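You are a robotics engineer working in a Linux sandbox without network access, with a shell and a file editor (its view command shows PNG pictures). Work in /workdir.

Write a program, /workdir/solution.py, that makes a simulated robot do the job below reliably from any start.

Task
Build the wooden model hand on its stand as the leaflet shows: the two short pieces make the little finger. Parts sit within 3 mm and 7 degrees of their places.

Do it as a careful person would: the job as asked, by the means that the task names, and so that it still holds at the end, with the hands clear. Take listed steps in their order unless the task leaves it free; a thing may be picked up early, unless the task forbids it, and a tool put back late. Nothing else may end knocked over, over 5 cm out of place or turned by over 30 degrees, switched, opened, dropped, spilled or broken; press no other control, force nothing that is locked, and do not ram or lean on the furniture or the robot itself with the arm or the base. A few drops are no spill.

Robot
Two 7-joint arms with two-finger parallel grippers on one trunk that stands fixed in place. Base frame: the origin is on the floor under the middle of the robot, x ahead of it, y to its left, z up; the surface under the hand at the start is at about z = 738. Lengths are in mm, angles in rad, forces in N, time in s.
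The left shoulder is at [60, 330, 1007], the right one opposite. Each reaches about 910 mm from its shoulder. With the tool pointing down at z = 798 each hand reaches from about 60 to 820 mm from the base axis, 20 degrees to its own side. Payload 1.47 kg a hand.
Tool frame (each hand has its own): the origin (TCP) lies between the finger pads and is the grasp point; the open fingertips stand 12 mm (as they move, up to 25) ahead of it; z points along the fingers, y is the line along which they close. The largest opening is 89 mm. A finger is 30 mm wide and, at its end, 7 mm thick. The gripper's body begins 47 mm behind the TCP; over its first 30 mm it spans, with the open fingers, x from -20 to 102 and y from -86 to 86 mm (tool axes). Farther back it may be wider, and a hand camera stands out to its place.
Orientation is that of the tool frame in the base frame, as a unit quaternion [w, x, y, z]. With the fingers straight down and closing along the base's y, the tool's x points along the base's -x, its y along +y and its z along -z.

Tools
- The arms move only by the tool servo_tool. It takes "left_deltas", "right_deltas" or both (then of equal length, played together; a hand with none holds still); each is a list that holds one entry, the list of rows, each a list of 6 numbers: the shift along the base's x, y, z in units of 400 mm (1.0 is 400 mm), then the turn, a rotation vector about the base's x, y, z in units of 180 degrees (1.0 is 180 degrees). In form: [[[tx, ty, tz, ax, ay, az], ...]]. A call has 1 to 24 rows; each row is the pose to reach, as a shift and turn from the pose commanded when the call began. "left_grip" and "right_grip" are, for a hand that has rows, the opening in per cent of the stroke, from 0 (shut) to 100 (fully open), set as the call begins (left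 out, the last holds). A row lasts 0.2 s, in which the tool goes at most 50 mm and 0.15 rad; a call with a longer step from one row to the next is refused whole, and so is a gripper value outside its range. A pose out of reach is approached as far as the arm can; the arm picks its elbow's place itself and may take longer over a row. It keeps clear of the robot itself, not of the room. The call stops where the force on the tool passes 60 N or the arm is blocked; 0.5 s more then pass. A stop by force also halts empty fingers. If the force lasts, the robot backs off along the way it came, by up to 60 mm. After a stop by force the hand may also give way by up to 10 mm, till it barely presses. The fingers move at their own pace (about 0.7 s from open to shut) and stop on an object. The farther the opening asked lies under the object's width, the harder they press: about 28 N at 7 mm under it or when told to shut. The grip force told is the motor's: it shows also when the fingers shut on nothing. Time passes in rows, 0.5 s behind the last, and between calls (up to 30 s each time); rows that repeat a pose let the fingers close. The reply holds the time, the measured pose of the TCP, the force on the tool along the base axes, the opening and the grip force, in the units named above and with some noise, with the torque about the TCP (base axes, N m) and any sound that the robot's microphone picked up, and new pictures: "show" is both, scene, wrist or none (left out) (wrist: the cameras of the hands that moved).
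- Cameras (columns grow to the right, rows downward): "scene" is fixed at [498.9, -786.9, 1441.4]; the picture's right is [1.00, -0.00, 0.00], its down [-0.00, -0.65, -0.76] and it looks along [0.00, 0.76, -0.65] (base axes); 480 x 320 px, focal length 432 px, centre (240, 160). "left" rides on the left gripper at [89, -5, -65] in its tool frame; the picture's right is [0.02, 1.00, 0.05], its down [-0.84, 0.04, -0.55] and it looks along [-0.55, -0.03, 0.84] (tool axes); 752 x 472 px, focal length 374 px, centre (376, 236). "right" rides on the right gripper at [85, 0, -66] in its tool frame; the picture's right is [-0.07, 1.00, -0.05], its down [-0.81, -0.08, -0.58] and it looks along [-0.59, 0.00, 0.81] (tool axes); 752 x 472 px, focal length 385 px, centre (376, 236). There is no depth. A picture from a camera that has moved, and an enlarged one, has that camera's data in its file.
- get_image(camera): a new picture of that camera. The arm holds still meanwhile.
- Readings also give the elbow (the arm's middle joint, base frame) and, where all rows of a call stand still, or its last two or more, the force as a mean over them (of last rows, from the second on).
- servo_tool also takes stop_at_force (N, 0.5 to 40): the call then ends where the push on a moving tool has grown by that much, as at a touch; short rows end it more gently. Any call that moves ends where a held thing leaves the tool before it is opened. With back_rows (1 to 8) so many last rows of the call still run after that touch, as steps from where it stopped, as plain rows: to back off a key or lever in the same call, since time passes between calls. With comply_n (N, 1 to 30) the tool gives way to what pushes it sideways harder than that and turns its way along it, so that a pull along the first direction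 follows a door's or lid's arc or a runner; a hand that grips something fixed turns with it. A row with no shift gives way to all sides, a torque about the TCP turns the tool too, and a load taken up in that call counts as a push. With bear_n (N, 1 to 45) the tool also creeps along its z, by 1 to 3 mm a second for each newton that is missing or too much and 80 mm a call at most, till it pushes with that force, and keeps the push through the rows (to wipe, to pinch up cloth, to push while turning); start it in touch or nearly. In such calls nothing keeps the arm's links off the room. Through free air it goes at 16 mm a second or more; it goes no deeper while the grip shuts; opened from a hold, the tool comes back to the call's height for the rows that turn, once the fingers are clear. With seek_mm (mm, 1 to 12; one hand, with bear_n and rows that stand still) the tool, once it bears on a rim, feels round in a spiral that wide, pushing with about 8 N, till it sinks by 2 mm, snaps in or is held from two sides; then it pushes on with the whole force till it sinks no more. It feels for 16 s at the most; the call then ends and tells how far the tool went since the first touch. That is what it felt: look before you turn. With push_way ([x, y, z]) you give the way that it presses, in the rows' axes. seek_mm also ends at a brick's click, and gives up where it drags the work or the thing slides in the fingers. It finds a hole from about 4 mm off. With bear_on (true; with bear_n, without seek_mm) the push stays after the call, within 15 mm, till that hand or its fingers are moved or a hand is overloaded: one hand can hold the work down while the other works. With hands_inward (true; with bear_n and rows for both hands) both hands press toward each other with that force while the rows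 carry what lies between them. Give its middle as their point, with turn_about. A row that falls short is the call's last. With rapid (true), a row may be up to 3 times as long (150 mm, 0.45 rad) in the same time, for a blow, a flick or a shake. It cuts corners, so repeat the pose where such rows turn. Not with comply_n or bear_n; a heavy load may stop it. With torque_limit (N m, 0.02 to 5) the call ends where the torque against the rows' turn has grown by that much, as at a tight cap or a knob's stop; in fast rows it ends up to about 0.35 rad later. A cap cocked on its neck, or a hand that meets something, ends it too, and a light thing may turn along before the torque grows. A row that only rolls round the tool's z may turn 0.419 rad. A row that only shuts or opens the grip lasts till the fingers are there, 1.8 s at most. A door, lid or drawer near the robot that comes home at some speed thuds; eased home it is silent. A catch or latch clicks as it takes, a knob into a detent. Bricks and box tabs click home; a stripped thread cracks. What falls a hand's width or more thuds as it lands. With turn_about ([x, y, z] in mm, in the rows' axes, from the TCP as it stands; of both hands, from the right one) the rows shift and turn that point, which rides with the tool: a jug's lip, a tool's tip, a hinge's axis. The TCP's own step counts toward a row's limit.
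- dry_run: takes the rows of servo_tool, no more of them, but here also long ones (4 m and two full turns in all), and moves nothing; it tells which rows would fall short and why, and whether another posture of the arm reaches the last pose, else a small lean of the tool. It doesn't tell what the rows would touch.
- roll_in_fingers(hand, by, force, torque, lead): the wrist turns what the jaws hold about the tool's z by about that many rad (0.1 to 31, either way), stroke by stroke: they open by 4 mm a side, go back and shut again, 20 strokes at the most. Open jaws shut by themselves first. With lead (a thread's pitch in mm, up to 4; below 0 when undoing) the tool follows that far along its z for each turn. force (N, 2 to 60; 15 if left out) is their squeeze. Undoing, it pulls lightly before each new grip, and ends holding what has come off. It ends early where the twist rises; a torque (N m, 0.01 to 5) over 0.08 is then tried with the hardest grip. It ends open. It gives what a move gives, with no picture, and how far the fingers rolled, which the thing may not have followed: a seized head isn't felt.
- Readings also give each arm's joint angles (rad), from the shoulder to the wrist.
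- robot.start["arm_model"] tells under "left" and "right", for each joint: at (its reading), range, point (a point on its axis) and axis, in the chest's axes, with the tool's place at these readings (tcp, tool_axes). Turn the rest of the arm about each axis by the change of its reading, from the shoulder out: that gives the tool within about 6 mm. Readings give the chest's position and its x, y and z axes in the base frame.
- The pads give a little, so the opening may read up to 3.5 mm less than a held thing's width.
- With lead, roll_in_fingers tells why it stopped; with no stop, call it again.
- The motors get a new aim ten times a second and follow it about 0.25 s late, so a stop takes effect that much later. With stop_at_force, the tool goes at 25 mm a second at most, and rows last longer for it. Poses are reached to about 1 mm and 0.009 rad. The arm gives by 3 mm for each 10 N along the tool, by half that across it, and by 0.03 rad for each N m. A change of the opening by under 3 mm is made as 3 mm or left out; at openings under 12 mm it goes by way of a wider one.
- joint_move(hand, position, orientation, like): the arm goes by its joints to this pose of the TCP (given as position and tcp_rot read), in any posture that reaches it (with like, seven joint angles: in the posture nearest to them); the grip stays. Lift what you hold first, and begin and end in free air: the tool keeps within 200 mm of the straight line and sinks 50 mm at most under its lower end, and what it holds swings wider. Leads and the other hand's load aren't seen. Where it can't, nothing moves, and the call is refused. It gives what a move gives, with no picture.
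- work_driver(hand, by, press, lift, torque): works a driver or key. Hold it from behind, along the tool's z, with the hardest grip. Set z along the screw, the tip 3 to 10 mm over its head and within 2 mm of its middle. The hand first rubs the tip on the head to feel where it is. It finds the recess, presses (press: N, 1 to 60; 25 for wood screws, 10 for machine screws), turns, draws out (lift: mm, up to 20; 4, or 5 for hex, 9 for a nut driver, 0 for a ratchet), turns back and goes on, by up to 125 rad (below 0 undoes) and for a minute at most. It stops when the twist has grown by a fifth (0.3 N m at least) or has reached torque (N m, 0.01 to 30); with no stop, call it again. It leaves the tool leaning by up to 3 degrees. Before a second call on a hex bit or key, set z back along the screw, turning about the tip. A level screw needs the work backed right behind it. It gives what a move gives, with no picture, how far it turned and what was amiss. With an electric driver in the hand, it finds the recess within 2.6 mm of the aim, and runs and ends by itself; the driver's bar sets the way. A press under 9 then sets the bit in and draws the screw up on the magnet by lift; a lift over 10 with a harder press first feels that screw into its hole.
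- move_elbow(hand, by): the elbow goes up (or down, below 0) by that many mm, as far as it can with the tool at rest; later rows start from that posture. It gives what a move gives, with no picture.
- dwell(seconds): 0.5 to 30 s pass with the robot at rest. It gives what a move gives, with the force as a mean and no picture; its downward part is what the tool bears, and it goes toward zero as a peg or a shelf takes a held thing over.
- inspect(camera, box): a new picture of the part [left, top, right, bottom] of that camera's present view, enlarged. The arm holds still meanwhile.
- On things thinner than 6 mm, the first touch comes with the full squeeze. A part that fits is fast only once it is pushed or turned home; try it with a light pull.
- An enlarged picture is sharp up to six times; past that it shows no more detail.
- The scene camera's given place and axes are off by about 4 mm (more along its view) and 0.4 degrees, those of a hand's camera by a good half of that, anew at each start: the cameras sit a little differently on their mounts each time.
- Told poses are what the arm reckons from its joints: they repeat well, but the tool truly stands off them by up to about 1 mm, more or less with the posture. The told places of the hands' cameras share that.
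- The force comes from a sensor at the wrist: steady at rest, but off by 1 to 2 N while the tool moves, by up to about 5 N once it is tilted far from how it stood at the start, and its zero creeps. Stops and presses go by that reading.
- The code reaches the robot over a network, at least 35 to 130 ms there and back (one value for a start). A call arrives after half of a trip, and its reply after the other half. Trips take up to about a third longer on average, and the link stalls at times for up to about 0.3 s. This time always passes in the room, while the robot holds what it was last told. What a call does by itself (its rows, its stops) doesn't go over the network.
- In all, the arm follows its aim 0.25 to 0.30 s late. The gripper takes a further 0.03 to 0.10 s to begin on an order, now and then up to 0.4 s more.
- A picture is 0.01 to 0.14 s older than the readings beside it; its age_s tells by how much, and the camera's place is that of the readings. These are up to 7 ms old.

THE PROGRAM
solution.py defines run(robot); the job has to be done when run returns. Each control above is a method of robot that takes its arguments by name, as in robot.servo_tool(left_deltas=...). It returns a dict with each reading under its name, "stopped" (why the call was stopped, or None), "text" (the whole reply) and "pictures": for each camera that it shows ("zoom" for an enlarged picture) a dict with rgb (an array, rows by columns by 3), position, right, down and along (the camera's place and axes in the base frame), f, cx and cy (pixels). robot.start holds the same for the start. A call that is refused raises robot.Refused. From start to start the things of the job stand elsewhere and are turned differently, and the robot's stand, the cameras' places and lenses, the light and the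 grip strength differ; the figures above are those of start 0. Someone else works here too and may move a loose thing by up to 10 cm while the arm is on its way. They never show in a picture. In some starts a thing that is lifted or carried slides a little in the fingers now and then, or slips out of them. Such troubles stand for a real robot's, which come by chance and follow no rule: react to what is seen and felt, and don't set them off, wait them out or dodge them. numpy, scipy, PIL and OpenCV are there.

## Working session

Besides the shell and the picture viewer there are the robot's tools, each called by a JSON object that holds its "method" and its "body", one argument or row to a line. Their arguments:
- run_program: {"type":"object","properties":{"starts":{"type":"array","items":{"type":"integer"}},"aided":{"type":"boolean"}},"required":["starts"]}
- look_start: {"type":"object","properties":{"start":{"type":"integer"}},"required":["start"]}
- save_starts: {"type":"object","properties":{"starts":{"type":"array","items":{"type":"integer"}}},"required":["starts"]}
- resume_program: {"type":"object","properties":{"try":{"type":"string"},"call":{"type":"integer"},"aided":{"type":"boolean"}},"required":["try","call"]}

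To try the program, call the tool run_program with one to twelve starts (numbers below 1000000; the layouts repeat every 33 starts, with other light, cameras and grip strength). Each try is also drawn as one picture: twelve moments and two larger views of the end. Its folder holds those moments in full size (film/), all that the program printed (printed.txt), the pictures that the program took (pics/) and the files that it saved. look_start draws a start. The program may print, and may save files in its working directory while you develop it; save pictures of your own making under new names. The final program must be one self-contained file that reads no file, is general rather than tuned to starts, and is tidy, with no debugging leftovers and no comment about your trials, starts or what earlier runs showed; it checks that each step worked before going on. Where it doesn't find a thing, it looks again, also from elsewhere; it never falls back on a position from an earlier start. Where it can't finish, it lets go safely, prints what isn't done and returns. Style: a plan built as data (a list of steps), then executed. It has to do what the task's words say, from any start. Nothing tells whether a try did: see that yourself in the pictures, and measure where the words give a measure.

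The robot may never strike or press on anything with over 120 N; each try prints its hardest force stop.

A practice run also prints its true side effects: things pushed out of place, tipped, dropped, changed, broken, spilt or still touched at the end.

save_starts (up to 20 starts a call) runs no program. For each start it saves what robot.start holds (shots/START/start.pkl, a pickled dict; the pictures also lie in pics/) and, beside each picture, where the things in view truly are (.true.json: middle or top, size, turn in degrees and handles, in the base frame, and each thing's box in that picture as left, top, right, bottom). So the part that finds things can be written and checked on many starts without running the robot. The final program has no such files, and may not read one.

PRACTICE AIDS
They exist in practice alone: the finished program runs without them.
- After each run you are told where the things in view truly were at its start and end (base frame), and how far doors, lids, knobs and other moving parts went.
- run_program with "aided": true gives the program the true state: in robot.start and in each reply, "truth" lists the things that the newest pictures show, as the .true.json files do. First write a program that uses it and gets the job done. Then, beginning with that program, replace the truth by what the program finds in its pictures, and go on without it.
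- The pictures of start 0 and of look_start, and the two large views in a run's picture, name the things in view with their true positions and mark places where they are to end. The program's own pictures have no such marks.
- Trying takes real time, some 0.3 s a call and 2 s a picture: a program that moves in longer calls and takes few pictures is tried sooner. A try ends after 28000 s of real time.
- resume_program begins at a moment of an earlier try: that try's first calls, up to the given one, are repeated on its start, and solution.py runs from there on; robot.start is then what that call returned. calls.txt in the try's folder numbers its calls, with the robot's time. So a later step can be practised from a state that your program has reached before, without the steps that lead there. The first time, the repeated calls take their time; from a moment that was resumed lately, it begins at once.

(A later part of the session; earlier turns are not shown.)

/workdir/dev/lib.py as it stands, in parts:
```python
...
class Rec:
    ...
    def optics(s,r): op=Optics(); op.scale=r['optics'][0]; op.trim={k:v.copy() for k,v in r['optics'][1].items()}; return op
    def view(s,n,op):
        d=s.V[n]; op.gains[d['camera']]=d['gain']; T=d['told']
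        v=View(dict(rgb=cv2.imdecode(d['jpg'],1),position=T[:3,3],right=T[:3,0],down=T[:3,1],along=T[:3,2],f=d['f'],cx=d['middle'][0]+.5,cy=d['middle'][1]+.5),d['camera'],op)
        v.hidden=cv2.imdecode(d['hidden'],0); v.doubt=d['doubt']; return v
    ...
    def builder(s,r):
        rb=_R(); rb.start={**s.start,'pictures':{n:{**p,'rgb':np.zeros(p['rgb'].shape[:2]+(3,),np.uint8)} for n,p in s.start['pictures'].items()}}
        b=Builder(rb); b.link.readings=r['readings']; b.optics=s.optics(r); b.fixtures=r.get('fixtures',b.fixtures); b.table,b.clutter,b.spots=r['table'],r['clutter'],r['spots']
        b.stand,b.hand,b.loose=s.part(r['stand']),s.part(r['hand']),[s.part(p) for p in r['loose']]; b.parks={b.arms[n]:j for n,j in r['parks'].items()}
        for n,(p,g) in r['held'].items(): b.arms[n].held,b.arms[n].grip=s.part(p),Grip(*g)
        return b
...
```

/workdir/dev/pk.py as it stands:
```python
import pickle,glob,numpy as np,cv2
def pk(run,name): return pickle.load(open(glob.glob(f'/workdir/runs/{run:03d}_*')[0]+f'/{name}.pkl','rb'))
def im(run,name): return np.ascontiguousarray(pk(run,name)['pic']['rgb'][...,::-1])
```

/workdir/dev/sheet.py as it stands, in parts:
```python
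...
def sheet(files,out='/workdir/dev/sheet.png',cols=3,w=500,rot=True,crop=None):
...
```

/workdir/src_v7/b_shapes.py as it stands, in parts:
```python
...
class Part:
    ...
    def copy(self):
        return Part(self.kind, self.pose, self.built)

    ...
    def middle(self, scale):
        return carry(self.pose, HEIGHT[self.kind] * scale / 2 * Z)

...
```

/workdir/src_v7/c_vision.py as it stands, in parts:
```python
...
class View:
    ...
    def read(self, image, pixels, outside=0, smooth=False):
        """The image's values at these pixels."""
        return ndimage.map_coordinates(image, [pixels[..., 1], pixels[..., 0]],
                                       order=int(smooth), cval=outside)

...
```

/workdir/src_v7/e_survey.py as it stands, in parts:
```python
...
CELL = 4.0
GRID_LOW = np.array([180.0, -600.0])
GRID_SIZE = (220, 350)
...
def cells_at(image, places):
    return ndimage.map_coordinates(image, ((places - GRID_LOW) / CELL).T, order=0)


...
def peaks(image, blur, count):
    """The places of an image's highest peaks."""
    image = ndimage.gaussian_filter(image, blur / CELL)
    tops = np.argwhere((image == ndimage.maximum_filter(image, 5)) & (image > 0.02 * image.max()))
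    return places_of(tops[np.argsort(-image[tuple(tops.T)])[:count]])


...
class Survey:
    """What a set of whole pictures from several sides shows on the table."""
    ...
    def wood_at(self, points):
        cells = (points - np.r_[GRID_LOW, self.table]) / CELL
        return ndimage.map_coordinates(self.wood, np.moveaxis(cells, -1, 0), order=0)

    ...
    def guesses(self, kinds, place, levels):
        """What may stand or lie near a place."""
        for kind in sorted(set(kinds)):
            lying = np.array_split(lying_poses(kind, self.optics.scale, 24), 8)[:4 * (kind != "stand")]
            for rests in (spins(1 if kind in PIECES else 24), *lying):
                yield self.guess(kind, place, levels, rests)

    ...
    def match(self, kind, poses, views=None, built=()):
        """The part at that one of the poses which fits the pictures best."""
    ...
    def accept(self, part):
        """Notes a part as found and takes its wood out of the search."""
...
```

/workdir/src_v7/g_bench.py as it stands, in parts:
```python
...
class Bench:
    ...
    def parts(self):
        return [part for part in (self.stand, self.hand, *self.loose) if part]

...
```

```bash
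cd /workdir && cat src/h_builder.py
```

```text
# ---------------------------------------------------------------- building

ACTIONS_PER_STEP = 30
ELBOW_ROOM = 150.0

# Where a part is tried, around the place at which its pin is seen (its own axes).
PROBES = [np.eye(4), *(shift(carry(spin, offset)) for offset in (1.8 * Y, 3.1 * X) for spin in spins(6))]


class BadGrip(Setback):
    """The held part has to be put down and taken anew."""


def aligned(part, seat, keyed):
    """The part's pose on the seat that needs the least turning."""
    if keyed:
        return seat if part.pose[:3, 0] @ seat[:3, 0] > 0 else seat @ turn(np.pi * Z)
    axis, upright = part.pose[:3, 2], seat[:3, 2]
    return nudged(part.pose, seat[:3, 3] - part.pose[:3, 3], unit(np.cross(axis, upright)) * angle(axis, upright))


def misfit(pose, goal, up):
    """How far a pose lies beside the goal, above it and turned from it."""
    move, rotvec = between(goal, pose)
    return np.linalg.norm(np.cross(move, up)), move @ up, np.linalg.norm(rotvec)


def far_apart(pose, planned, leeway=1.0):
    move, rotvec = between(pose, planned)
    return np.linalg.norm(move) > 5 * leeway or np.linalg.norm(rotvec) > 0.12 * leeway


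class Builder(Bench):
    """Carries out the steps of the plan."""

    def undone(self):
        names = [step.name for step in (PLAN[0], *self.hand.built)] if self.hand else []
        return [step for step in PLAN if step.name not in names]

    def loaded_arm(self):
        return next((arm for arm in self.arms.values() if arm.held), None)

    def on_table(self, part):
        return part.pose[2, 3] < self.table + 40

    def forgive(self):
        """Allows the postures again in which something went wrong."""
        for arm in self.arms.values():
            arm.shunned.clear()

    def execute(self):
        """Works on the first step that is not done; after a setback, it takes stock anew."""
        actions, stale = Counter(), True
        while self.undone():
            step, arm = self.undone()[0], self.loaded_arm()
            actions[step.name] += 1
            if actions[step.name] == 1:
                self.forgive()
            if actions[step.name] > ACTIONS_PER_STEP:
                return
            try:
                if stale:
                    self.take_stock(step)
                    stale = False
                elif arm:
                    self.deliver(arm, step)
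                else:
                    move = self.choose(step)
                    (self.pick if move.grip.width else self.push)(move)
                if not self.undone():
                    self.review()
            except Setback as setback:
                print(f"{step.name}: {setback}")
                stale = True

    def take_stock(self, step):
        """Finds out where everything is, and what of the hand is built."""
        survey = self.find_stand()
        self.loose = [part for part in self.loose if self.on_table(part) and part not in self.mistakes]
        if self.hand and step.kind in PIECES:
            self.review()
            piece = self.locate(Part(step.kind, self.hand.seat(step, self.scale)))
            if piece.support > SURE:
                self.note(piece, step)
            self.park()
        wanted = [other.kind for other in self.undone()]
        if self.loaded_arm():
            wanted.remove(self.loaded_arm().held.kind)
        self.find_loose(survey, wanted)

    def access(self, part, options, least, clouds=(), grips=None):
        rooms = {arm: self.room(arm, part, clouds=clouds) for arm in self.arms.values()}
        return Access(rooms, part, grips or grips_on(part.kind, self.scale), options, least)

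    def source(self, part, *clouds):
        return self.access(part, places(part.kind, part.pose), 1.5, clouds)

    def shut_in(self, pose):
        """The loose pieces that a hand built in this pose would keep the fingers from."""
        for part in self.loose:
            if part.kind in PIECES and distance(pose, part.pose) < ELBOW_ROOM:
                last = max(index for index, step in enumerate(PLAN) if step.kind == part.kind)
                hand = padded(Part("palm", pose, PLAN[1:last]).points(SKIN, self.scale), 3)
                if not self.source(part, hand).possible():
                    yield part

    def trouble(self, palm, pose):
        """How hard it is, with the palm in this pose, to get at the loose pieces and at the outer seats."""
        total = 5 * len(list(self.shut_in(pose)))
        for index, step in enumerate(PLAN):
            if step.kind in ("thumb", "short joint", "short tip"):
                hand = Part("palm", pose, PLAN[1:index])
                seat = self.access(palm, seatings(step.kind, hand.seat(step, self.scale)), 0.8,
                                   [padded(hand.points(SKIN, self.scale), 0)], grips_on(step.kind, self.scale))
                move = seat.move_to(seat)
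                total += (move.cost / 4) ** 3 if move else 40
        return total

    def goal(self, part, step):
        """Where the step's part may be put. The palm fits the stand either way round."""
        seat = self.base.seat(step, self.scale)
        if self.hand:
            options = seatings(step.kind, seat)
        else:
            ways = [Place(self.trouble(part, seat @ spin), seat @ spin, Z) for spin in spins(2)]
            options = [way for way in ways if all(way.cost < other.cost + 6 for other in ways)]
        return self.access(part, options, 0.8)

    def table_places(self, part, poses):
        """The free places on the table at which the part has room in one of these poses."""
        room = self.room(self.arms["left"], part)
        for spot, pose in itertools.product(self.spots, poses):
            if room.gap(shift(spot + 12 * Z) @ pose, [(self.scale * BOX[part.kind], 0)]) > 8:
                yield self.access(part, places(part.kind, shift(spot) @ pose), 2.0)

    def rests(self, part, goal):
        """Places on the table from which the part can go on to the goal, or else out of the way."""
        busy = [self.stand, *(other for other in self.loose if not other.upright and other is not part)]
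        standing = None
        for rest in self.table_places(part, spins(1 if part.kind in PIECES else 6)):
            apart = min(np.linalg.norm(rest.options[0].pose[:3, 3] - other.middle(self.scale)) for other in busy)
            if rest.move_to(goal) if goal else apart > ELBOW_ROOM:
                standing = standing or rest
                yield rest
        if standing and not part.upright:
            lying = self.table_places(part, lying_poses(part.kind, self.scale, 6))
            yield from (rest for rest in lying if rest.move_to(standing) or goal and rest.move_to(goal))

    def pushes(self, part):
        """Moves that push a lying part toward the free mat, to where it can be gripped even if it turns."""
        room, box = self.room(self.arms["left"], part), [(self.scale * BOX[part.kind], 0)]
        room.table = -np.inf
        middle, least = part.middle(self.scale), min(room.gap(shift(3 * Z) @ part.pose, box), 0) - 3
        ways = [length * spin[:3, 0] for length in (60, 100, 140, 180) for spin in spins(16)]
        ways.sort(key=lambda way: min((np.linalg.norm(middle + way - spot) for spot in self.spots), default=0))
        for way in ways:
            ends = (nudged(part.pose, way - 15 * unit(way), yaw * Z, middle) for yaw in (0, np.pi / 2))
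            path = (nudged(part.pose, share * way + 3 * Z) for share in np.linspace(0.1, 1, 12))
            if (cells_at(self.inland, (middle + way)[None, :2]) and all(room.gap(pose, box) > least for pose in path)
                    and all(self.access(part, places(part.kind, end), 1.5).possible() for end in ends)):
                access = self.access(part, [Place(0, part.pose, unit(way), np.linalg.norm(way))], 2.0,
                                     grips=pushers(part, unit(way), self.scale))
                yield access.move_to(access)

    def onward(self, parts, step):
        """The best move for one of these parts: to the step's seat, else to a handier place; or None."""
        goal = self.goal(parts[0], step)
        sources = list(filter(Access.possible, map(self.source, parts)))
        moves = list(filter(None, (source.move_to(goal) for source in sources)))
        detours = (source.move_to(rest) for source in sources for rest in self.rests(source.part, goal))
        return min(moves, key=lambda move: move.cost) if moves else first(detours)

    def choose(self, step):
        """Plans the step's next move; a piece that is in the way is set aside first."""
        parts = [part for part in self.loose if part.kind == step.kind]
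        if not parts:
            raise Setback(f"no {step.kind} is in sight")
        awkward = [part for part in parts if not (part.upright and self.on_table(part))]
        groups = (awkward, [part for part in parts if part not in awkward])
        move = first(self.onward(group, step) for group in groups if group)
        if move:
            in_the_way = () if self.hand else self.shut_in(move.give.place.pose)
        else:
            in_the_way = [other for other in self.loose for part in parts if 0 < np.linalg.norm(
                other.middle(self.scale) - part.middle(self.scale)) < 50 + 0.7 * HEIGHT[part.kind]]
        move = first(source.move_to(rest) for source in map(self.source, in_the_way)
                     for rest in self.rests(source.part, None)) or move
        move = move or first(push for part in parts if not part.upright for push in self.pushes(part))
        if not move:
            self.forgive()
            raise Setback(f"no grip on the {step.kind} is in reach")
        return move

    def identify(self, arm, part):
        """Measures a loose part from close by, and makes sure that it is of its kind."""
        views = self.close_ups(*part.sphere(self.scale), arm)
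        around = [other for other in self.parts() if other is not part]
        fit([part], views, freedom(part), (8, 6, 4, 2.5, 1.5, 1), around)
        rivals = [Part(kind, part.pose) for kind in PIECES if part.kind in PIECES]
        if not part.upright:
            rivals = [Part(rival.kind, part.pose @ shift(self.scale * HEIGHT[part.kind] / 2 * Z) @ turn(flip * X)
                           @ shift(-self.scale * HEIGHT[rival.kind] / 2 * Z)) for rival in rivals for flip in (0, np.pi)]
        for rival in rivals:
            fit([rival], views, freedom(rival), (4, 2, 1, 1), around)
        best = max([part, *rivals], key=lambda rival: rival.support)
        if best.support < SEEN or best.kind != part.kind:
            self.mistakes.append(part)
            raise Setback(f"what was taken for the {part.kind} does not look like it from close by")
        part.pose = best.pose

    def pick(self, move):
        """Takes the part and lifts it, unless it turns out to lie elsewhere than planned."""
        _, part, arm, grip, take, _ = move
        part.pose = take.place.pose
        arm.set_opening(grip.width + SPARE)
        self.visit(arm, take.empty)
        self.check_unmoved()
        self.identify(arm, part)
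        if far_apart(part.pose, take.place.pose):
            return
        hover = arm.pose
        try:
            seen = self.grasp(arm, part, grip, take.place.dip)
            self.loose.remove(part)
            arm.hold(seen, grip.width)
            arm.servo([(height * take.place.up, np.zeros(3)) for height in (2, 5, 9, 14, 22, 35, 50, 65, LIFT)])
        except Setback:
            arm.shunned.append(take.there)
            arm.slide(hover)
            raise
        if part.kind == "palm" and not part.upright:
            arm.hold(self.measure(arm, [arm.held], *arm.held.sphere(self.scale))[0], grip.width)

    def grasp(self, arm, part, grip, dip):
        """Sets the fingers around the part and shuts them on it; returns the part as it was last seen."""
        tool = nudged(part.pose @ grip.tool, dip * Z)
        arm.slide(tool @ shift((10 - BACK_OFF) * Z))
        if arm.slide(tool, 5, force=8):
            raise Setback(f"the hand met something on its way to the {part.kind}")
        seen = part.copy()
        fit([seen], self.close_up(arm.name, *part.sphere(self.scale)), freedom(part), around=set(self.parts()) - {part})
        if seen.missing:
            raise Setback(f"the {part.kind} is not between the fingers")
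        aside = carry(inverse(arm.pose), (seen if seen.support > SEEN else part).middle(self.scale))[1]
        if abs(aside) > 0.7 and part.kind in PIECES:
            arm.slide(arm.pose @ shift(np.clip(aside, -4, 4) * Y))
        if dip:
            arm.slide(nudged(arm.pose, -dip * Z), 0.6, force=2.5)
        arm.set_opening(0)
        if not -4.5 < arm.opening - grip.width < 2:
            arm.set_opening(grip.width + SPARE)
            raise Setback(f"the fingers did not close on the {part.kind}")
        return seen if seen.support > SURE else part

    def push(self, move):
        """Pushes the part into the open; where it ends up has to be seen."""
        arm, tool = move.arm, move.take.tool
        arm.set_opening(0)
        self.visit(arm, move.take.empty)
        self.check_unmoved()
        hover = arm.pose
        if not arm.slide(tool, 5, force=6):
            arm.slide(nudged(tool, move.take.place.lift * move.take.place.up), 3, force=6)
            arm.slide(tool)
        arm.slide(hover)
        raise Setback(f"the {move.part.kind} had to be pushed into the open")

    def deliver(self, arm, step):
        """Puts the held part on its seat, or else on the table."""
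        room = self.room(arm)
        goal = self.goal(arm.held, step) if arm.held.kind == step.kind else None
        try:
            for access in filter(None, itertools.chain([goal], self.rests(arm.held, goal))):
                reach = room.best_reach(arm, arm.grip, access.options, 0.1)
                if reach:
                    self.put(arm, reach, step if access is goal else None)
                    return
            raise BadGrip(f"no place for the {arm.held.kind} is in reach in this grip")
        except BadGrip:
            self.let_go(arm)
            raise

    def swings(self, arm, views):
        """The likeliest poses of a held part that has swung and rolled about the place where it is pinched."""
        held = arm.held
        skin = held.points(SKIN, self.scale)
        pinched = skin[np.argsort(np.linalg.norm(skin - carry(arm.pose, 12 * Z), axis=1))[:30]].mean(0)
        poses = [shift(pinched) @ turn(swing * arm.pose[:3, 1]) @ turn(roll * held.pose[:3, 2]) @ shift(-pinched) @ held.pose
                 for swing, roll in lattice([-1.3, -0.7], [1.3, 0.7], 0.1)]
        inside, around = (np.array([Part(held.kind, pose).points(probes, self.scale) for pose in poses])
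                          for probes in (INSIDE, AROUND))
        likeness = sum(view.wood_shown(inside).mean(1) - view.wood_shown(around).mean(1) for view in views)
        return [poses[index] for index in np.argsort(likeness)[-10:]]

    def measure(self, arm, parts, point, radius):
        """Copies of the held part and its base, fitted to close-ups; the part may have slid or swung.

        The stand's turn shows only at its tenon, and poorly once the palm is close over that.
        """
        views = self.close_ups(point, radius, arm)
        around = [part for part in self.parts() if part not in parts]
        leeway = MOUNTED if self.hand or distance(arm.held.pose, self.stand.pose) > 100 else UNTURNED

        def fitted(spread, pose):
            tries = [part.copy() for part in parts]
            tries[0].pose = pose
            fit(tries, views, [spread, leeway][:len(parts)], (7, 5, 3.5, 2.5, 1.5, 1, 1), around)
            return tries

        steady = fitted(STEADY, arm.held.pose)
        if steady[0].support > SURE + 0.08:
            return steady
        poses = [nudged(arm.held.pose, -drop * Z, swing * arm.pose[:3, 1], carry(arm.pose, 12 * Z))
                 for drop in (0, 8, 16) for swing in (0, 0.3, -0.3)]
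        if steady[0].support < SEEN:
            poses += self.swings(arm, views)
        spread = SLID if arm.held.kind in PIECES else SWUNG
        slid = max((fitted(spread, pose) for pose in poses), key=lambda tries: tries[0].evidence)
        better = slid[0].support > max(steady[0].support + 0.06, 0.55) and slid[0].evidence > steady[0].evidence
        return slid if better else steady

    def sight(self, arm, reach, step, closely=False):
        """Measures the held part against what it goes onto; returns the pose that it is to reach."""
        held, base = arm.held, self.base
        parts = [held, base] if step else [held]
        low, high = reach.place.pose[:3, 3], held.middle(self.scale)
        point, radius = (low + high) / 2, 30 + np.linalg.norm(high - low) / 2
        found = self.measure(arm, parts, point, radius)
        unsure = min(part.support for part in found) < SURE or far_apart(found[0].pose, held.pose, 0.3)
        if (closely or unsure and found[-1].support > 0.2) and self.watch(self.other(arm), low + 20 * Z, reach[3:]):
            found = self.measure(arm, parts, point, radius)
        if step and found[1].support < SEEN:
            raise Setback(f"the {base.kind} is no longer where it was")
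        if found[0].missing:
            raise BadGrip(f"the {held.kind} does not sit in the fingers as it did")
        for part, fitted in zip(parts, found):
            part.pose = fitted.pose
        arm.hold(held, arm.grip.width)
        return aligned(held, base.seat(step, self.scale) if step else reach.place.pose, held.kind not in PIECES)

    def put(self, arm, reach, step):
        """Sets the held part on the step's seat or on the table, unless the reach has to be planned anew."""
        held = arm.held
        self.visit(arm, reach.loaded)
        goal = self.sight(arm, reach, step)
        goal = None if far_apart(goal @ arm.grip.tool, reach.tool) else self.set_down(arm, reach, step, goal)
        if goal is None:
            return
        arm.held = None
        arm.set_opening(arm.grip.width + SPARE)
        arm.servo([(-back * arm.pose[:3, 2], np.zeros(3)) for back in (3, 8, 16, 28, 42, 60, BACK_OFF)])
        if step:
            part = self.locate(Part(held.kind, goal), arm)
            if part.support < SEEN:
                raise Setback(f"the {held.kind} is not on its seat")
            self.note(part, step)
        else:
            self.loose.append(Part(held.kind, goal))

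    def set_down(self, arm, reach, step, goal):
        """Lines the held part up just over its pin and presses it home.

        Returns where it is then, or None if that takes another reach than the planned one.
        """
        up, presses, home = reach.place.up, 0, False
        pin = self.scale * (0 if not step else PEG_LENGTH if self.hand else TENON_LENGTH)
        hover = nudged(goal, (reach.place.lift - 8) * up) @ arm.grip.tool
        try:
            arm.slide(hover)
            for count in range(7):
                if arm.slide(nudged(goal, (pin + 4) * up) @ arm.grip.tool, 5, force=7):
                    arm.slide(nudged(arm.pose, 10 * up), 5)
                goal = self.sight(arm, reach, step, presses > 0)
                if far_apart(goal @ arm.grip.tool, reach.tool, 2):
                    return None
                aside, above, turned = misfit(arm.held.pose, goal, up)
                if aside < 1.0 + 0.3 * count and turned < 0.03 + 0.01 * count and above < pin + 9:
                    probes = PROBES if presses and pin else PROBES[:1]
                    home = any(self.press_home(arm, goal @ probe, up, pin) for probe in probes)
                    if home:
                        return goal
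                    presses += 1
                if presses == 3:
                    break
            raise BadGrip(f"the {arm.held.kind} does not go onto its place in this grip")
        finally:
            if not home:
                arm.slide(nudged(arm.pose, misfit(hover, arm.pose, up)[1] * up), 10)

    def press_home(self, arm, goal, up, pin):
        """Lowers the held part onto its pin and tells if it is home; if not, it is lifted clear again."""
        def gap():
            return misfit(arm.held.pose, goal, up)[1]

        def lower(height, force):
            aside = goal[:3, 3] + gap() * up - arm.held.pose[:3, 3]
            depths = np.linspace(0, gap() - height, int(np.clip((gap() - height) / 1.8, 0, 19)) + 3)
            arm.servo([(aside - depth * up, np.zeros(3)) for depth in (0, *depths)], stop_at_force=force)

        lower(pin + 2, 4)
        lower(-2, 7 if pin else 3)
        if 1.5 < gap() < pin - 4:
            arm.slide(nudged(arm.pose, -(gap() + 6) * up), 2, force=12)
        if gap() < (0.4 * pin or 6):
            return True
        arm.slide(nudged(arm.pose, max(pin + 4 - gap(), 4) * up), 4)
        return False

    def locate(self, part, arm=None):
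        """A copy of a part that should be on the stand or the hand, fitted to close-ups."""
        base = self.base

        def fitted():
            found = [part.copy(), base.copy()]
            views = self.close_ups(part.pose[:3, 3], 20 + HEIGHT[part.kind], arm)
            fit(found, views, [RELEASED, MOUNTED], (4, 2.5, 1.5, 1, 1), set(self.parts()) - {base})
            return found

        found = fitted()
        unsure = found[0].support < SURE or far_apart(found[0].pose, part.pose, 0.5)
        if arm and unsure and self.watch(self.other(arm), part.middle(self.scale), [arm.joints]):
            found = fitted()
        if found[1].support > SEEN:
            base.pose = found[1].pose
        return found[0]

    def note(self, part, step):
        """Counts a part as built if it sits on the step's seat, and else as loose."""
        move, rotvec = between(part.pose, aligned(part, self.base.seat(step, self.scale), False))
        if np.linalg.norm(move) > 3 or np.linalg.norm(rotvec) > np.radians(7):
            self.loose.append(part)
        elif self.hand:
            self.hand.built.append(step)
        else:
            self.hand = part

    def let_go(self, arm):
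        """Lowers the held part onto a free spot till it touches, and opens the fingers."""
        lowest = arm.held.points(SKIN, self.scale)[:, 2].min()
        self.visited(arm, (nudged(arm.pose, spot + 70 * Z - [*arm.pose[:2, 3], lowest], yaw * Z)
                           for spot in self.spots for yaw in (0, 0.8, -0.8)))
        arm.slide(nudged(arm.pose, (self.table - arm.pose[2, 3]) * Z), 5, force=4)
        arm.held = None
        arm.set_opening(arm.grip.width + SPARE)
        arm.slide(arm.pose @ shift(-40 * Z), 10)
        arm.slide(nudged(arm.pose, LIFT * Z))

    def review(self):
        """With the hands clear, strikes from the built pieces those whose places show empty."""
        self.park()
        point = carry(self.hand.pose, 100 * Z)
        for arm in sorted(self.arms.values(), key=lambda arm: -arm.side * point[1]):
            if not arm.held and self.watch(arm, point):
                views = self.close_up(arm.name, point, 95)
                self.hand.built = [step for step in self.hand.built
                                   if not self.gone(Part(step.kind, self.hand.seat(step, self.scale)), views)]
                return

    def leave(self):
        """Lets go of anything still held, and takes the hands away."""
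        try:
            if self.loaded_arm():
                self.let_go(self.loaded_arm())
            self.park()
        except Setback as setback:
            print(setback)


def run(robot):
    builder = Builder(robot)
    builder.execute()
    builder.leave()
    undone = [step.name for step in builder.undone()]
    print("Not done: " + ", ".join(undone) if undone else "The hand is built.")
```

```bash
cd /workdir && ls runs/031_start424 runs/031_start424/film | head -40; cat dev/lib.py; cat dev/fault.py; cat dev/trace.py; cat /tmp/a.py
```

```text
runs/031_start424:
calls.txt
film
film.png
printed.txt
rec.pkl
solution.py

runs/031_start424/film:
00_0s.png
01_34s.png
02_73s.png
03_175s.png
04_249s.png
05_380s.png
06_536s.png
07_786s.png
08_1086s.png
09_1273s.png
10_1490s.png
11_1686s.png
import glob,sys,time
sys.path.insert(0,'/workdir/dev')
for f in sorted(glob.glob('/workdir/src/[a-y]_*.py')): exec(compile(open(f).read(),f,'exec'))
from pk import *; from sheet import sheet; from tab import load
np.set_printoptions(precision=2,suppress=True,linewidth=170)
KIND={'wrist stand':'stand','wooden palm':'palm','thick thumb':'thumb','long finger joint':'long joint','short finger joint':'short joint','long fingertip':'long tip','short fingertip':'short tip'}
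def true_part(t):
    P=shift([*t['centre'][:2],t['foot_top_z'][0]])@turn(Z*np.radians(t['yaw']))
    if 'palm' in t['name']: P=P@shift(X*7.9*t['size'][2]/95)
    return Part(KIND[t['name']],P)
def overlay(v,parts,around=(),k=1):
    o=cv2.resize(np.ascontiguousarray(v.rgb[...,::-1]),None,fx=k,fy=k,interpolation=cv2.INTER_CUBIC)
    for p in parts:
        e=v.edges(p,v.surroundings(p,[*parts,*around]),1.2)
        if e is None: continue
        for (x,y),g,r,t in zip(v.project(e.points)[0],e.gap,e.grain,e.trust):
            cv2.circle(o,(int(((x+.5)*k-.5)*16),int(((y+.5)*k-.5)*16)),14,((255,60,0) if t>.5 else (255,255,0)) if t and abs(g)<0.4+0.8*r else (0,0,255),-1,cv2.LINE_AA,4)
    return o
class _R: pass
def survey_data(L):
    S=pickle.load(open(glob.glob(f'/workdir/runs/01[1-4]_start{132+L}/survey.pkl')[0],'rb'))
    r=_R(); r.start={**S[0][2],'pictures':{n:p for n,p,_ in S[:3]}}
    link=Link(r); arms={n:Arm(link,n) for n in('left','right')}; op=Optics(); views=[]; T={}
    for n,p,rd in S:
        link.readings=rd; op.balance(n,p['rgb']); v=View(p,n,op)
        for a in arms.values():
            for h,m in a.hulls(): v.paint(v.hidden,h,m)
        views.append(v)
        for t in rd.get('truth') or []:
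            if 'centre' in t: T[(t['name'],round(t['centre'][0]/15),round(t['centre'][1]/15))]=t
    U=[]
    for t in T.values():
        if not any(u['name']==t['name'] and np.linalg.norm(np.subtract(u['centre'],t['centre']))<12 for u in U): U.append(t)
    return views,U,arms
def crops(views,parts,r=70,size=150,around=()):
    out=[]
    for v in views:
        px,d=v.project(parts[0].middle(v.optics.scale)); h=r*v.f/d; k=size/2/h
        if d<20 or k>8: out.append(np.zeros((size,size,3),np.uint8)); continue
        o=overlay(v,parts,around,k); hid=cv2.resize(v.hidden,o.shape[1::-1])>0; o[hid]=o[hid]//2+np.uint8([60,0,60])
        out.append(cv2.warpAffine(o,np.float32([[1,0,size/2-px[0]*k],[0,1,size/2-px[1]*k]]),(size,size)))
    return out
STEP={s.name:s for s in PLAN}
class Rec:
    def __init__(s,run):
        s.dir=sorted(glob.glob(f'/workdir/runs/{run}' if '_' in str(run) else f'/workdir/runs/*_start{run}'))[-1]; s.start,s.recs,s.V=pickle.load(open(s.dir+'/rec.pkl','rb'))
    def at(s,n,who=None): return [r for r in s.recs if r['n']==n and (r['who']==who if who else r['who'] not in('state','tour'))]
    def optics(s,r): op=Optics(); op.scale=r['optics'][0]; op.trim={k:v.copy() for k,v in r['optics'][1].items()}; return op
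    def view(s,n,op):
        d=s.V[n]; op.gains[d['camera']]=d['gain']; T=d['told']
        v=View(dict(rgb=cv2.imdecode(d['jpg'],1),position=T[:3,3],right=T[:3,0],down=T[:3,1],along=T[:3,2],f=d['f'],cx=d['middle'][0]+.5,cy=d['middle'][1]+.5),d['camera'],op)
        v.hidden=cv2.imdecode(d['hidden'],0); v.doubt=d['doubt']; return v
    def part(s,t):
        if not t: return None
        p=Part(t[0],t[1].copy(),[STEP[n] for n in t[2]]); p.support=t[3]; return p
    def builder(s,r):
        rb=_R(); rb.start={**s.start,'pictures':{n:{**p,'rgb':np.zeros(p['rgb'].shape[:2]+(3,),np.uint8)} for n,p in s.start['pictures'].items()}}
        b=Builder(rb); b.link.readings=r['readings']; b.optics=s.optics(r); b.fixtures=r.get('fixtures',b.fixtures); b.table,b.clutter,b.spots=r['table'],r['clutter'],r['spots']
        b.stand,b.hand,b.loose=s.part(r['stand']),s.part(r['hand']),[s.part(p) for p in r['loose']]; b.parks={b.arms[n]:j for n,j in r['parks'].items()}
        for n,(p,g) in r['held'].items(): b.arms[n].held,b.arms[n].grip=s.part(p),Grip(*g)
        return b
def shade(v,o): h=cv2.resize(v.hidden,o.shape[1::-1])>0; o[h]=o[h]//2+np.uint8([60,0,60]); return o
def world(L):
    R=Rec.__new__(Rec); R.start,r=pickle.load(open(f'/workdir/dev/worlds/{L}.pkl','rb')); return R.builder(r)
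def plan_view(b,size=250):
    im=np.zeros((400,520,3),np.uint8); at=lambda p:(int((620-p[1])/2.4),int((1100-p[0])/2.4))
    for p in b.clutter[np.argsort(b.clutter[:,2])]:
        h=p[2]-b.table
        if p[3]<40: cv2.circle(im,at(p),1,(120,120,120) if p[3]>10 else (255,120,0) if p[3]==2 else (0,int(max(0,255-1.6*h)),255),-1)
    for q in b.parts():
        for p in q.points(SKIN,b.scale)[::3]: cv2.circle(im,at(p),1,(255,255,255),-1)
    for p in b.spots: cv2.circle(im,at(p),5,(0,255,0),2)
    return im
# ---- dev only: lets parts fall on purpose, to practise the recovery
_rng, _plan, _put = [None], {}, Builder.put
def _faulty(self, arm, reach, step):
    if _rng[0] is None:
        r = _rng[0] = np.random.default_rng(int(abs(self.link.robot.start['left_position'][1]) * 10))
        for k in FAULTS(r): _plan[PLAN[k].name] = r.choice(KINDS)
        _p('FAULTS', _plan)
    how = _plan.pop(step.name, None) if step else None
    if how == 'letgo':
        self.visit(arm, reach.loaded); self.let_go(arm); raise Setback('test let go')
    if how:
        if how == 'late': self.visit(arm, reach.loaded); arm.slide(nudged(arm.pose, np.r_[_rng[0].normal(0, 10, 2), 15]))
        if how == 'early': arm.slide(nudged(arm.pose, 30 * Z, _rng[0].normal(0, .2, 3)))
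        _p('DROP', how, arm.pose[:3, 3]); arm.set_opening(arm.grip.width + 6); arm.set_opening(0)
    return _put(self, arm, reach, step)
Builder.put = _faulty
FAULTS = lambda r: [0, *r.choice(range(1, 10), 2, replace=False)]
KINDS = ['late', 'early', 'early', 'late', 'letgo']
ACTIONS_PER_STEP = 12


# ---- dev tracing (not part of the final program)
import pickle as _pk, time as _tm, traceback as _tb
np.set_printoptions(precision=2, suppress=True, linewidth=200)
_run, _fit, _B, _REC, _TRUE, _N = run, fit, [], [], {}, [0]
def _wrap(cls, name, after=None, before=None):
    f = getattr(cls, name)
    def g(self, *a, **k):
        if before: before(self, *a, **k)
        r = f(self, *a, **k)
        if after: after(self, r, *a, **k)
        return r
    setattr(cls, name, g)
def _p(*a): print(f"[{_N[0]} t{_B[0].link.readings['time']:.0f} c{_tm.process_time():.0f}]", *a, flush=True)
def _called(self, r, control, **k):
    _N[0] += 1
    if r.get('stopped'): _p('  STOP', control, k.get('stop_at_force'), r['stopped'])
    if k.get('seek_mm'): _p('  SEEK', [l for l in r['text'].split('\n') if ':' not in l[:25]])
    for l in r['text'].split('\n'):
        if 'sound' in l or 'heard' in l: _p('  SOUND', l)
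_wrap(Link, 'call', _called)
_call = Link.call
def _call2(self, control, **k):
    try: return _call(self, control, **k)
    except Setback as e:
        _p('  REFUSED', e, *([k['hand'], self.readings[k['hand'] + '_position'], self.readings[k['hand'] + '_joint angles'], np.array(k['position']), np.array(k['like'])] if control == 'joint_move' else [])); raise
Link.call = _call2
_wrap(Bench, '__init__', lambda s, r, *a: _B.append(s))
def _viewed(s, v, camera, picture, point=None):
    v.n = _N[0]; v.gain = s.optics.gains[camera].copy()
_wrap(Bench, 'view', _viewed)
def _pack(v): return dict(camera=v.camera, n=v.n, told=v.told, f=v.f, middle=v.middle, jpg=cv2.imencode('.png' if _N[0] < 0 else '.jpg', v.rgb, [1, 98, 7, 0x111111])[1], hidden=cv2.imencode('.png', v.hidden)[1], gain=v.gain, doubt=v.doubt)
_SEENV = {}
def fit(parts, views, spread=UPRIGHT, reaches=(6, 4, 2.5, 1.5, 1), around=(), calibrate=()):
    import sys
    if not views: return _p('  NO VIEWS')
    who = sys._getframe(1).f_code.co_name
    if who == 'fitted': who = 'sight' if reaches[0] == 7 else 'sits'
    pp = lambda ps: [(p.kind, p.pose.copy(), [s.name for s in p.built], p.support) for p in ps]
    before = pp(parts); op = views[0].optics; o0 = (op.scale, {k: v.copy() for k, v in op.trim.items()})
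    _fit(parts, views, spread, reaches, around, calibrate)
    for v in views:
        if v.n not in _SEENV: _SEENV[v.n] = _pack(v)
    if who == 'match' and reaches[0] == 7: return
    _REC.append(dict(n=_N[0], who=who, before=before, after=pp(parts), around=pp([p for p in around if p not in parts]), views=[v.n for v in views], slack=[v.slack for v in views], spread=spread, reaches=reaches, calibrate=calibrate, optics=o0))
    if who == 'match': return parts[0].support > .45 and _p('  near', ''.join(v.camera[0] for v in views), parts[0].kind, parts[0].middle(op.scale).round(), parts[0].upright, '%.2f' % parts[0].support)
    if who == 'find_tenon' or who == 'identify' and reaches[0] < 8 and parts[0].support < .6: return
    if who == 'sight' and spread[0] is not STEADY: who = 'slid'
    if who == 'slid' and parts[0].support < .55: return
    _p(' ', who, ''.join(v.camera[0] for v in views), *[f"{p.kind} {p.support:.2f} e{p.evidence:.0f} d{between(b[1], p.pose)[0].round(1)} r{np.degrees(between(b[1], p.pose)[1]).round(1)}" for p, b in zip(parts, before)], *([round(op.scale, 3), op.trim['scene'] * [1, 1, 1, 1e3, 1e3, 1e3]] if calibrate == ['scene'] else []))
def _state(s):
    pp = lambda p: p and (p.kind, p.pose.copy(), [t.name for t in p.built], p.support)
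    return dict(n=_N[0], who='state', readings={k: v for k, v in s.link.readings.items() if k != 'pictures'}, table=s.table, clutter=np.float32(s.clutter), fixtures=s.fixtures, spots=s.spots, stand=pp(s.stand), hand=pp(s.hand), loose=[pp(p) for p in s.loose],
                parks={a.name: j for a, j in s.parks.items()}, optics=(s.scale, {k: v.copy() for k, v in s.optics.trim.items()}), held={a.name: (pp(a.held), tuple(a.grip)) for a in s.arms.values() if a.held})
_wrap(Bench, 'tour', lambda s, r: _REC.append(dict(n=_N[0], who='tour', views=[v.n for v in r])) or [_SEENV.setdefault(v.n, _pack(v)) for v in r])
_wrap(Bench, 'watch', lambda s, r, arm, *a: _p('  watch', arm.name, r, arm.pose[:3, 3].round()))
_wrap(Bench, 'find_loose', lambda s, r, sv, w: _p('SURVEY table %.1f' % s.table, *[f"\n     {p.kind} {p.middle(s.scale).round()} up {p.pose[2,2]:.1f} yaw {np.degrees(heading(p.pose[:, 0])):.0f} m{p.merit:.2f} s{p.support:.2f}" for p in s.parts()]))
def _gr(t): return f"tcp{t[:3,3].round(1)} z{t[:3,2].round(2)}"
_wrap(Builder, 'choose', lambda s, m, step: _p('CHOOSE', step.name, m.arm.name, m.part.pose[:3, 3].round(), f"cost {m.grip.cost:.1f}+{m.take.cost:.1f}+{m.give.cost:.1f}", _gr(m.grip.tool), 'to', m.give.tool[:3, 3].round()), lambda s, step: _REC.append(_state(s)))
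_wrap(Builder, 'deliver', None, lambda s, arm, step: _REC.append(_state(s)))
_wrap(Builder, 'put', None, lambda s, arm, reach, step=None: _p(' PUT', step and step.name, f"open {arm.opening - arm.grip.width:.1f} cost {reach.cost:.1f}", _gr(reach.tool), 'x', reach.tool[:3, 0].round(1)))
_wrap(Builder, 'press_home', lambda s, r, arm, goal, up, pin: _p('  home', np.array(misfit(arm.held.pose, goal, up)), s.link.readings[arm.name + '_ft_force']), lambda s, arm, goal, up, pin: _p('  above', np.array(misfit(arm.held.pose, goal, up)), s.link.readings[arm.name + '_ft_force']))
def _noted(s, part, step):
    m, r = between(part.pose, aligned(part, s.base.seat(step, s.scale), False)); _p('  NOTE %.1f mm %.1f deg' % (np.linalg.norm(m), np.degrees(np.linalg.norm(r))))
_wrap(Builder, 'note', None, _noted)
def run(robot):
    try:
        _run(robot)
    except Exception:
        print('CRASH', _tb.format_exc())
    _p('END')
    start = {**robot.start, 'pictures': {n: {**p, 'rgb': np.zeros(p['rgb'].shape[:2] + (0,))} for n, p in robot.start['pictures'].items()}}
    _pk.dump((start, _REC, _SEENV), open('rec.pkl', 'wb'))
    print('\n' * 3000)
exec(open('/workdir/dev/sim.py').read().split("if __name__")[0])
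for run in sys.argv[1:]:
    R=Rec(run); sts=[r for r in R.recs if r['who']=='state']; t=[r for r in R.recs if r['who']=='tour'][0]; op=R.optics(sts[0])
    S=Survey([R.view(n,op) for n in t['views']],sts[0]['table']); seen=[]
    for st in sts:
        b=R.builder(st); b.inland=S.inland; step=b.undone()[0]; ly=[p for p in b.loose if not p.upright and p.kind==step.kind]
        if not ly or st['held']: continue
        if any(distance(ly[0].pose,q)<4 for q in seen): continue
        u=b.undone; b.undone=lambda:[s for s in u() if s is step]
        seen.append(ly[0].pose); print(run,st['n'],ly[0].middle(b.scale),ly[0].pose[:3,2],dry(b),flush=True)
```

```bash
cd /workdir && for s in 401 424 412 414; do echo == $s; grep -v '^ ' runs/031_start$s/printed.txt | cut -c1-160 | tail -30; done
```

```text
== 401






























== 424






























== 412






























== 414
```

```bash
cd /workdir && cat dev/story.sh dev/part.sh dev/show.py; for s in 424; do echo == $s; sh dev/story.sh 031_start$s | cut -c1-170 | tail -50; done
```

```text
# story.sh RUN_START [FROM] [N] : terse log without the routine lines
grep -v "^     [lst][oh].* up 1.0\|^     stand\|calibrate\|near \|watch\|SURVEY\|^$\|above\|home\|identify\|sits\|slid\|REFUSED\|  pick\| PUT" /workdir/runs/$1/printed.txt | awk -v f=${2:-0} '{if (match($0,/^\[[0-9]+/)) n=substr($0,2,RLENGTH-1)+0; if (n>=f) print}' | sed -E 's/ t[0-9]+ c[0-9]+\]/]/; s/(sight [lrs]+ [a-z ]+ [0-9.]+).*/\1/; s/ stopped in row.*hand\)//; s/the force on the tool changed.*/F/; s/tcp\[[^]]*\]//; s/ +/ /g' | cut -c1-120 | head -${3:-40}
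# part.sh RUN_START FROM TO
grep -v "^$" /workdir/runs/$1/printed.txt | awk -v a=$2 -v b=$3 '{if (match($0,/^\[[0-9]+/)) n=substr($0,2,RLENGTH-1)+0; if (n>=a && n<=b) print}' | grep -v "^     [lst][oh].* up 1.0\|calibrate" | sed -E 's/ t[0-9]+ c[0-9]+\]/]/; s/ stopped in row.*hand\)//; s/the force on the tool changed.*/F/; s/ +/ /g' | cut -c1-150
# show.py start n [n...] : overlays of the fits recorded after call n
exec(open('/workdir/dev/lib.py').read())
ims=[]
for a in sys.argv[1:]:
    run,*ns=a.split(':'); R=Rec(run)
    for n in map(int,ns):
        r=max(R.at(n),key=lambda r:r['after'][0][3]+(r['after'][0][0]==R.at(n)[0]['after'][0][0])); op=R.optics(r); row=[]
        for k,sl in list(zip(r['views'],r['slack']))[-3:]:
            v=R.view(k,op); v.slack=sl; row.append(shade(v,overlay(v,[R.part(p) for p in r['after']],[R.part(p) for p in r['around']])))
        print(n,r['who'],[(p[0],round(p[3],2)) for p in r['after']],np.round(r['slack'][-3:],1).tolist())
        ims+=row+[row[0]*0]*(3-len(row))
sheet(ims,cols=3,w=480,rot=False)
== 424
 palm [ 717. -366. 787.] up 1.0 yaw 86 m1.26 s0.83 
[53] CHOOSE palm right [ 717. -366. 741.] cost 0.1+0.9+1.6 z[-0.34 0. -0.94] to [ 715. -103. 845.]
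[63] grasp r palm 0.84 e122 d[-0.1 0.2 0. ] r[-0. -0. -0.2]
[65] FAULTS {"little finger's joint": np.str_('late'), "middle finger's joint": np.str_('early')}
[69] sight lrs palm 0.85
[74] sight lrs palm 0.84
[81] NOTE 0.4 mm 0.0 deg
[81] CHOOSE thumb left [ 584. -188. 741.] cost 0.2+0.0+0.1 z[ 0.64 -0. -0.77] to [726. -22. 854.]
[93] grasp l thumb 0.93 e56 d[-0.1 0. -0. ] r[-0. 0. -0.]
[99] sight lrs thumb 0.84
[104] sight lrs thumb 0.85
[108] sight lrs thumb 0.86
[115] NOTE 0.7 mm 3.1 deg
[115] CHOOSE index finger's joint left [444. -85. 741.] cost 0.3+0.1+0.4 z[ 0.64 -0. -0.77] to [716. -59. 895.]
[126] grasp l long joint 0.91 e48 d[-0.3 -0. -0. ] r[ 0. 0. -0.]
[132] sight lrs long joint 0.76
[137] sight lrs long joint 0.77
[144] NOTE 0.6 mm 0.6 deg
[144] CHOOSE middle finger's joint right [ 624. -279. 741.] cost 0.6+0.0+1.3 z[ 0.64 -0. -0.77] to [ 714. -106. 902.]
[155] grasp r long joint 0.87 e43 d[-0.4 -0.1 0.5] r[ 0. -0. 0.]
[158] DROP early [ 607.9 -279.2 886.7]
[159] SOUND heard: thud
middle finger's joint: the long joint is no longer in the fingers
 palm [ 716. -101. 830.] up 1.0 yaw -103 m1.13 s0.82 
[223] CHOOSE middle finger's joint right [ 744. -215. 742.] cost 0.6+0.0+1.3 z[ 0.64 -0. -0.77] to [ 715. -106. 902.]
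[233] grasp r long joint 0.89 e45 d[-0. -0.2 -0. ] r[ 0. -0. -0.]
[239] sight lrs long joint 0.65
[244] sight lrs long joint 0.82
[249] sight lrs long joint 0.83
[253] sight lrs long joint 0.83
[260] NOTE 0.2 mm 0.2 deg
ring finger's joint: no long joint is in sight
 palm [ 716. -101. 830.] up 1.0 yaw -102 m1.10 s0.81 
ring finger's joint: no long joint is in sight
 palm [ 716. -101. 830.] up 1.0 yaw -102 m1.08 s0.82 
ring finger's joint: no long joint is in sight
 palm [ 716. -101. 830.] up 1.0 yaw -102 m1.10 s0.81 
ring finger's joint: no long joint is in sight
 palm [ 716. -101. 830.] up 1.0 yaw -102 m1.08 s0.82 
ring finger's joint: no long joint is in sight
```

View /workdir/runs/031_start424/film.png

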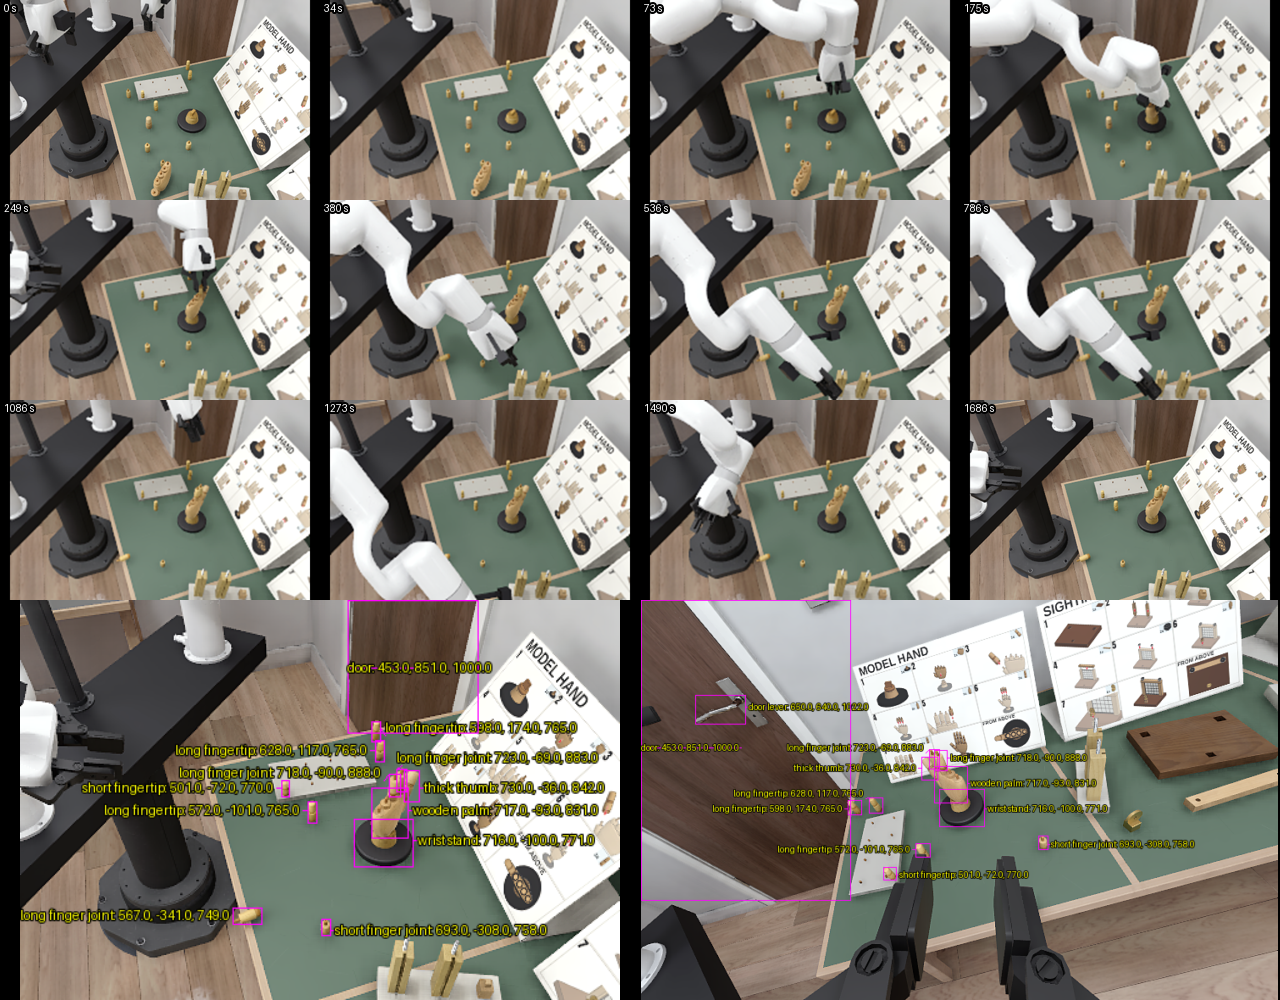

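```bash
cd /workdir && cat > /tmp/b.py <<'E'
exec(open('/workdir/dev/lib.py').read())
run=sys.argv[1]; P=np.array(eval(sys.argv[2]),float); kind=sys.argv[3]
R=Rec(run); sts=[r for r in R.recs if r['who']=='state']; tours=[r for r in R.recs if r['who']=='tour']
st=sts[-1]; op=R.optics(st); ims=[]
for t in tours[-5:]:
    S=Survey([R.view(n,op) for n in t['views']],st['table'])
    b=R.builder(st)
    for p in b.parts(): S.accept(p)
    column = S.wood[..., 2:12].mean(2) + S.wood[..., 2:4].mean(2) / 2
    img=(column - ndimage.grey_opening(column, 9))
    pl = peaks(img * S.top, 4, 36)
    d=np.linalg.norm(pl-P,axis=1); i=d.argmin()
    print(t['n'],len(t['views']),'rank',i,'d',d[i],'top',cells_at(S.top,P[None]),'wood',S.wood_at(np.r_[P,st['table']+9][None]))
    for g in S.guesses([kind],pl[i] if d[i]<20 else P,[0]):
        m=S.match(g.kind,g.poses); print('    ',round(g.likeness,2),round(m.support,2),round(m.merit,2),round(m.evidence),m.middle(op.scale))
    im=np.uint8(np.clip(np.dstack([S.top*0.3,img,column/1.5]),0,1)*255)[::-1,::-1].copy()
    c=(P-GRID_LOW)/CELL; im=cv2.resize(im,None,fx=2,fy=2,interpolation=0); cv2.circle(im,(int(2*(GRID_SIZE[1]-c[1])),int(2*(GRID_SIZE[0]-c[0]))),22,(255,255,255),1); ims.append(im)
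sheet(ims[:4],cols=2,w=700,rot=False)
E
python /tmp/b.py 031_start424 "(567,-341)" "long joint"
```

```text
608 11 rank 6 d 13.038404810405298 top [ True] wood [0.33]
     0.63 0.34 0.61 -16 [ 576.19 -331.64  764.44]
     0.67 0.37 0.62 -6 [ 572.75 -346.23  749.38]
     0.66 0.14 0.46 -76 [ 579.62 -332.99  749.9 ]
     0.6 0.17 0.49 -67 [ 578.8  -333.07  749.57]
     0.64 0.28 0.58 -35 [ 579.7  -325.85  749.36]
675 11 rank 5 d 15.811388300841896 top [ True] wood [0.3]
     0.55 0.33 0.58 -20 [ 575.72 -331.35  764.94]
     0.64 0.15 0.45 -83 [ 577.27 -337.05  749.26]
     0.63 0.24 0.48 -49 [ 570.95 -329.45  750.03]
     0.63 0.19 0.49 -63 [ 573.97 -330.33  749.46]
     0.63 0.33 0.62 -23 [ 575.85 -330.36  750.24]
747 11 rank 5 d 13.92838827718412 top [ True] wood [0.34]
     0.59 0.27 0.53 -39 [ 575.26 -330.42  764.38]
     0.66 0.15 0.46 -84 [ 575.87 -331.02  750.08]
     0.67 0.12 0.46 -89 [ 576.72 -332.79  750.2 ]
     0.7 0.45 0.72 19 [ 573.74 -332.99  749.71]
     0.67 0.49 0.75 30 [ 573.51 -333.24  749.85]
810 11 rank 5 d 13.92838827718412 top [ True] wood [0.23]
     0.56 0.36 0.62 -13 [ 575.77 -331.44  764.63]
     0.66 0.14 0.45 -98 [ 577.5  -335.63  750.05]
     0.69 0.15 0.44 -95 [ 582.22 -339.09  749.64]
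     0.67 0.46 0.71 24 [ 573.87 -333.23  749.92]
     0.65 0.54 0.78 54 [ 573.31 -333.86  750.04]
873 11 rank 4 d 13.92838827718412 top [ True] wood [0.28]
     0.65 0.35 0.64 -13 [ 575.47 -331.48  764.48]
     0.66 0.13 0.44 -79 [ 578.   -335.57  750.21]
     0.68 0.15 0.41 -74 [ 582.78 -339.64  750.16]
     0.69 0.43 0.7 10 [ 574.29 -332.65  750.04]
     0.67 0.33 0.66 -18 [ 576.19 -330.    749.79]
```

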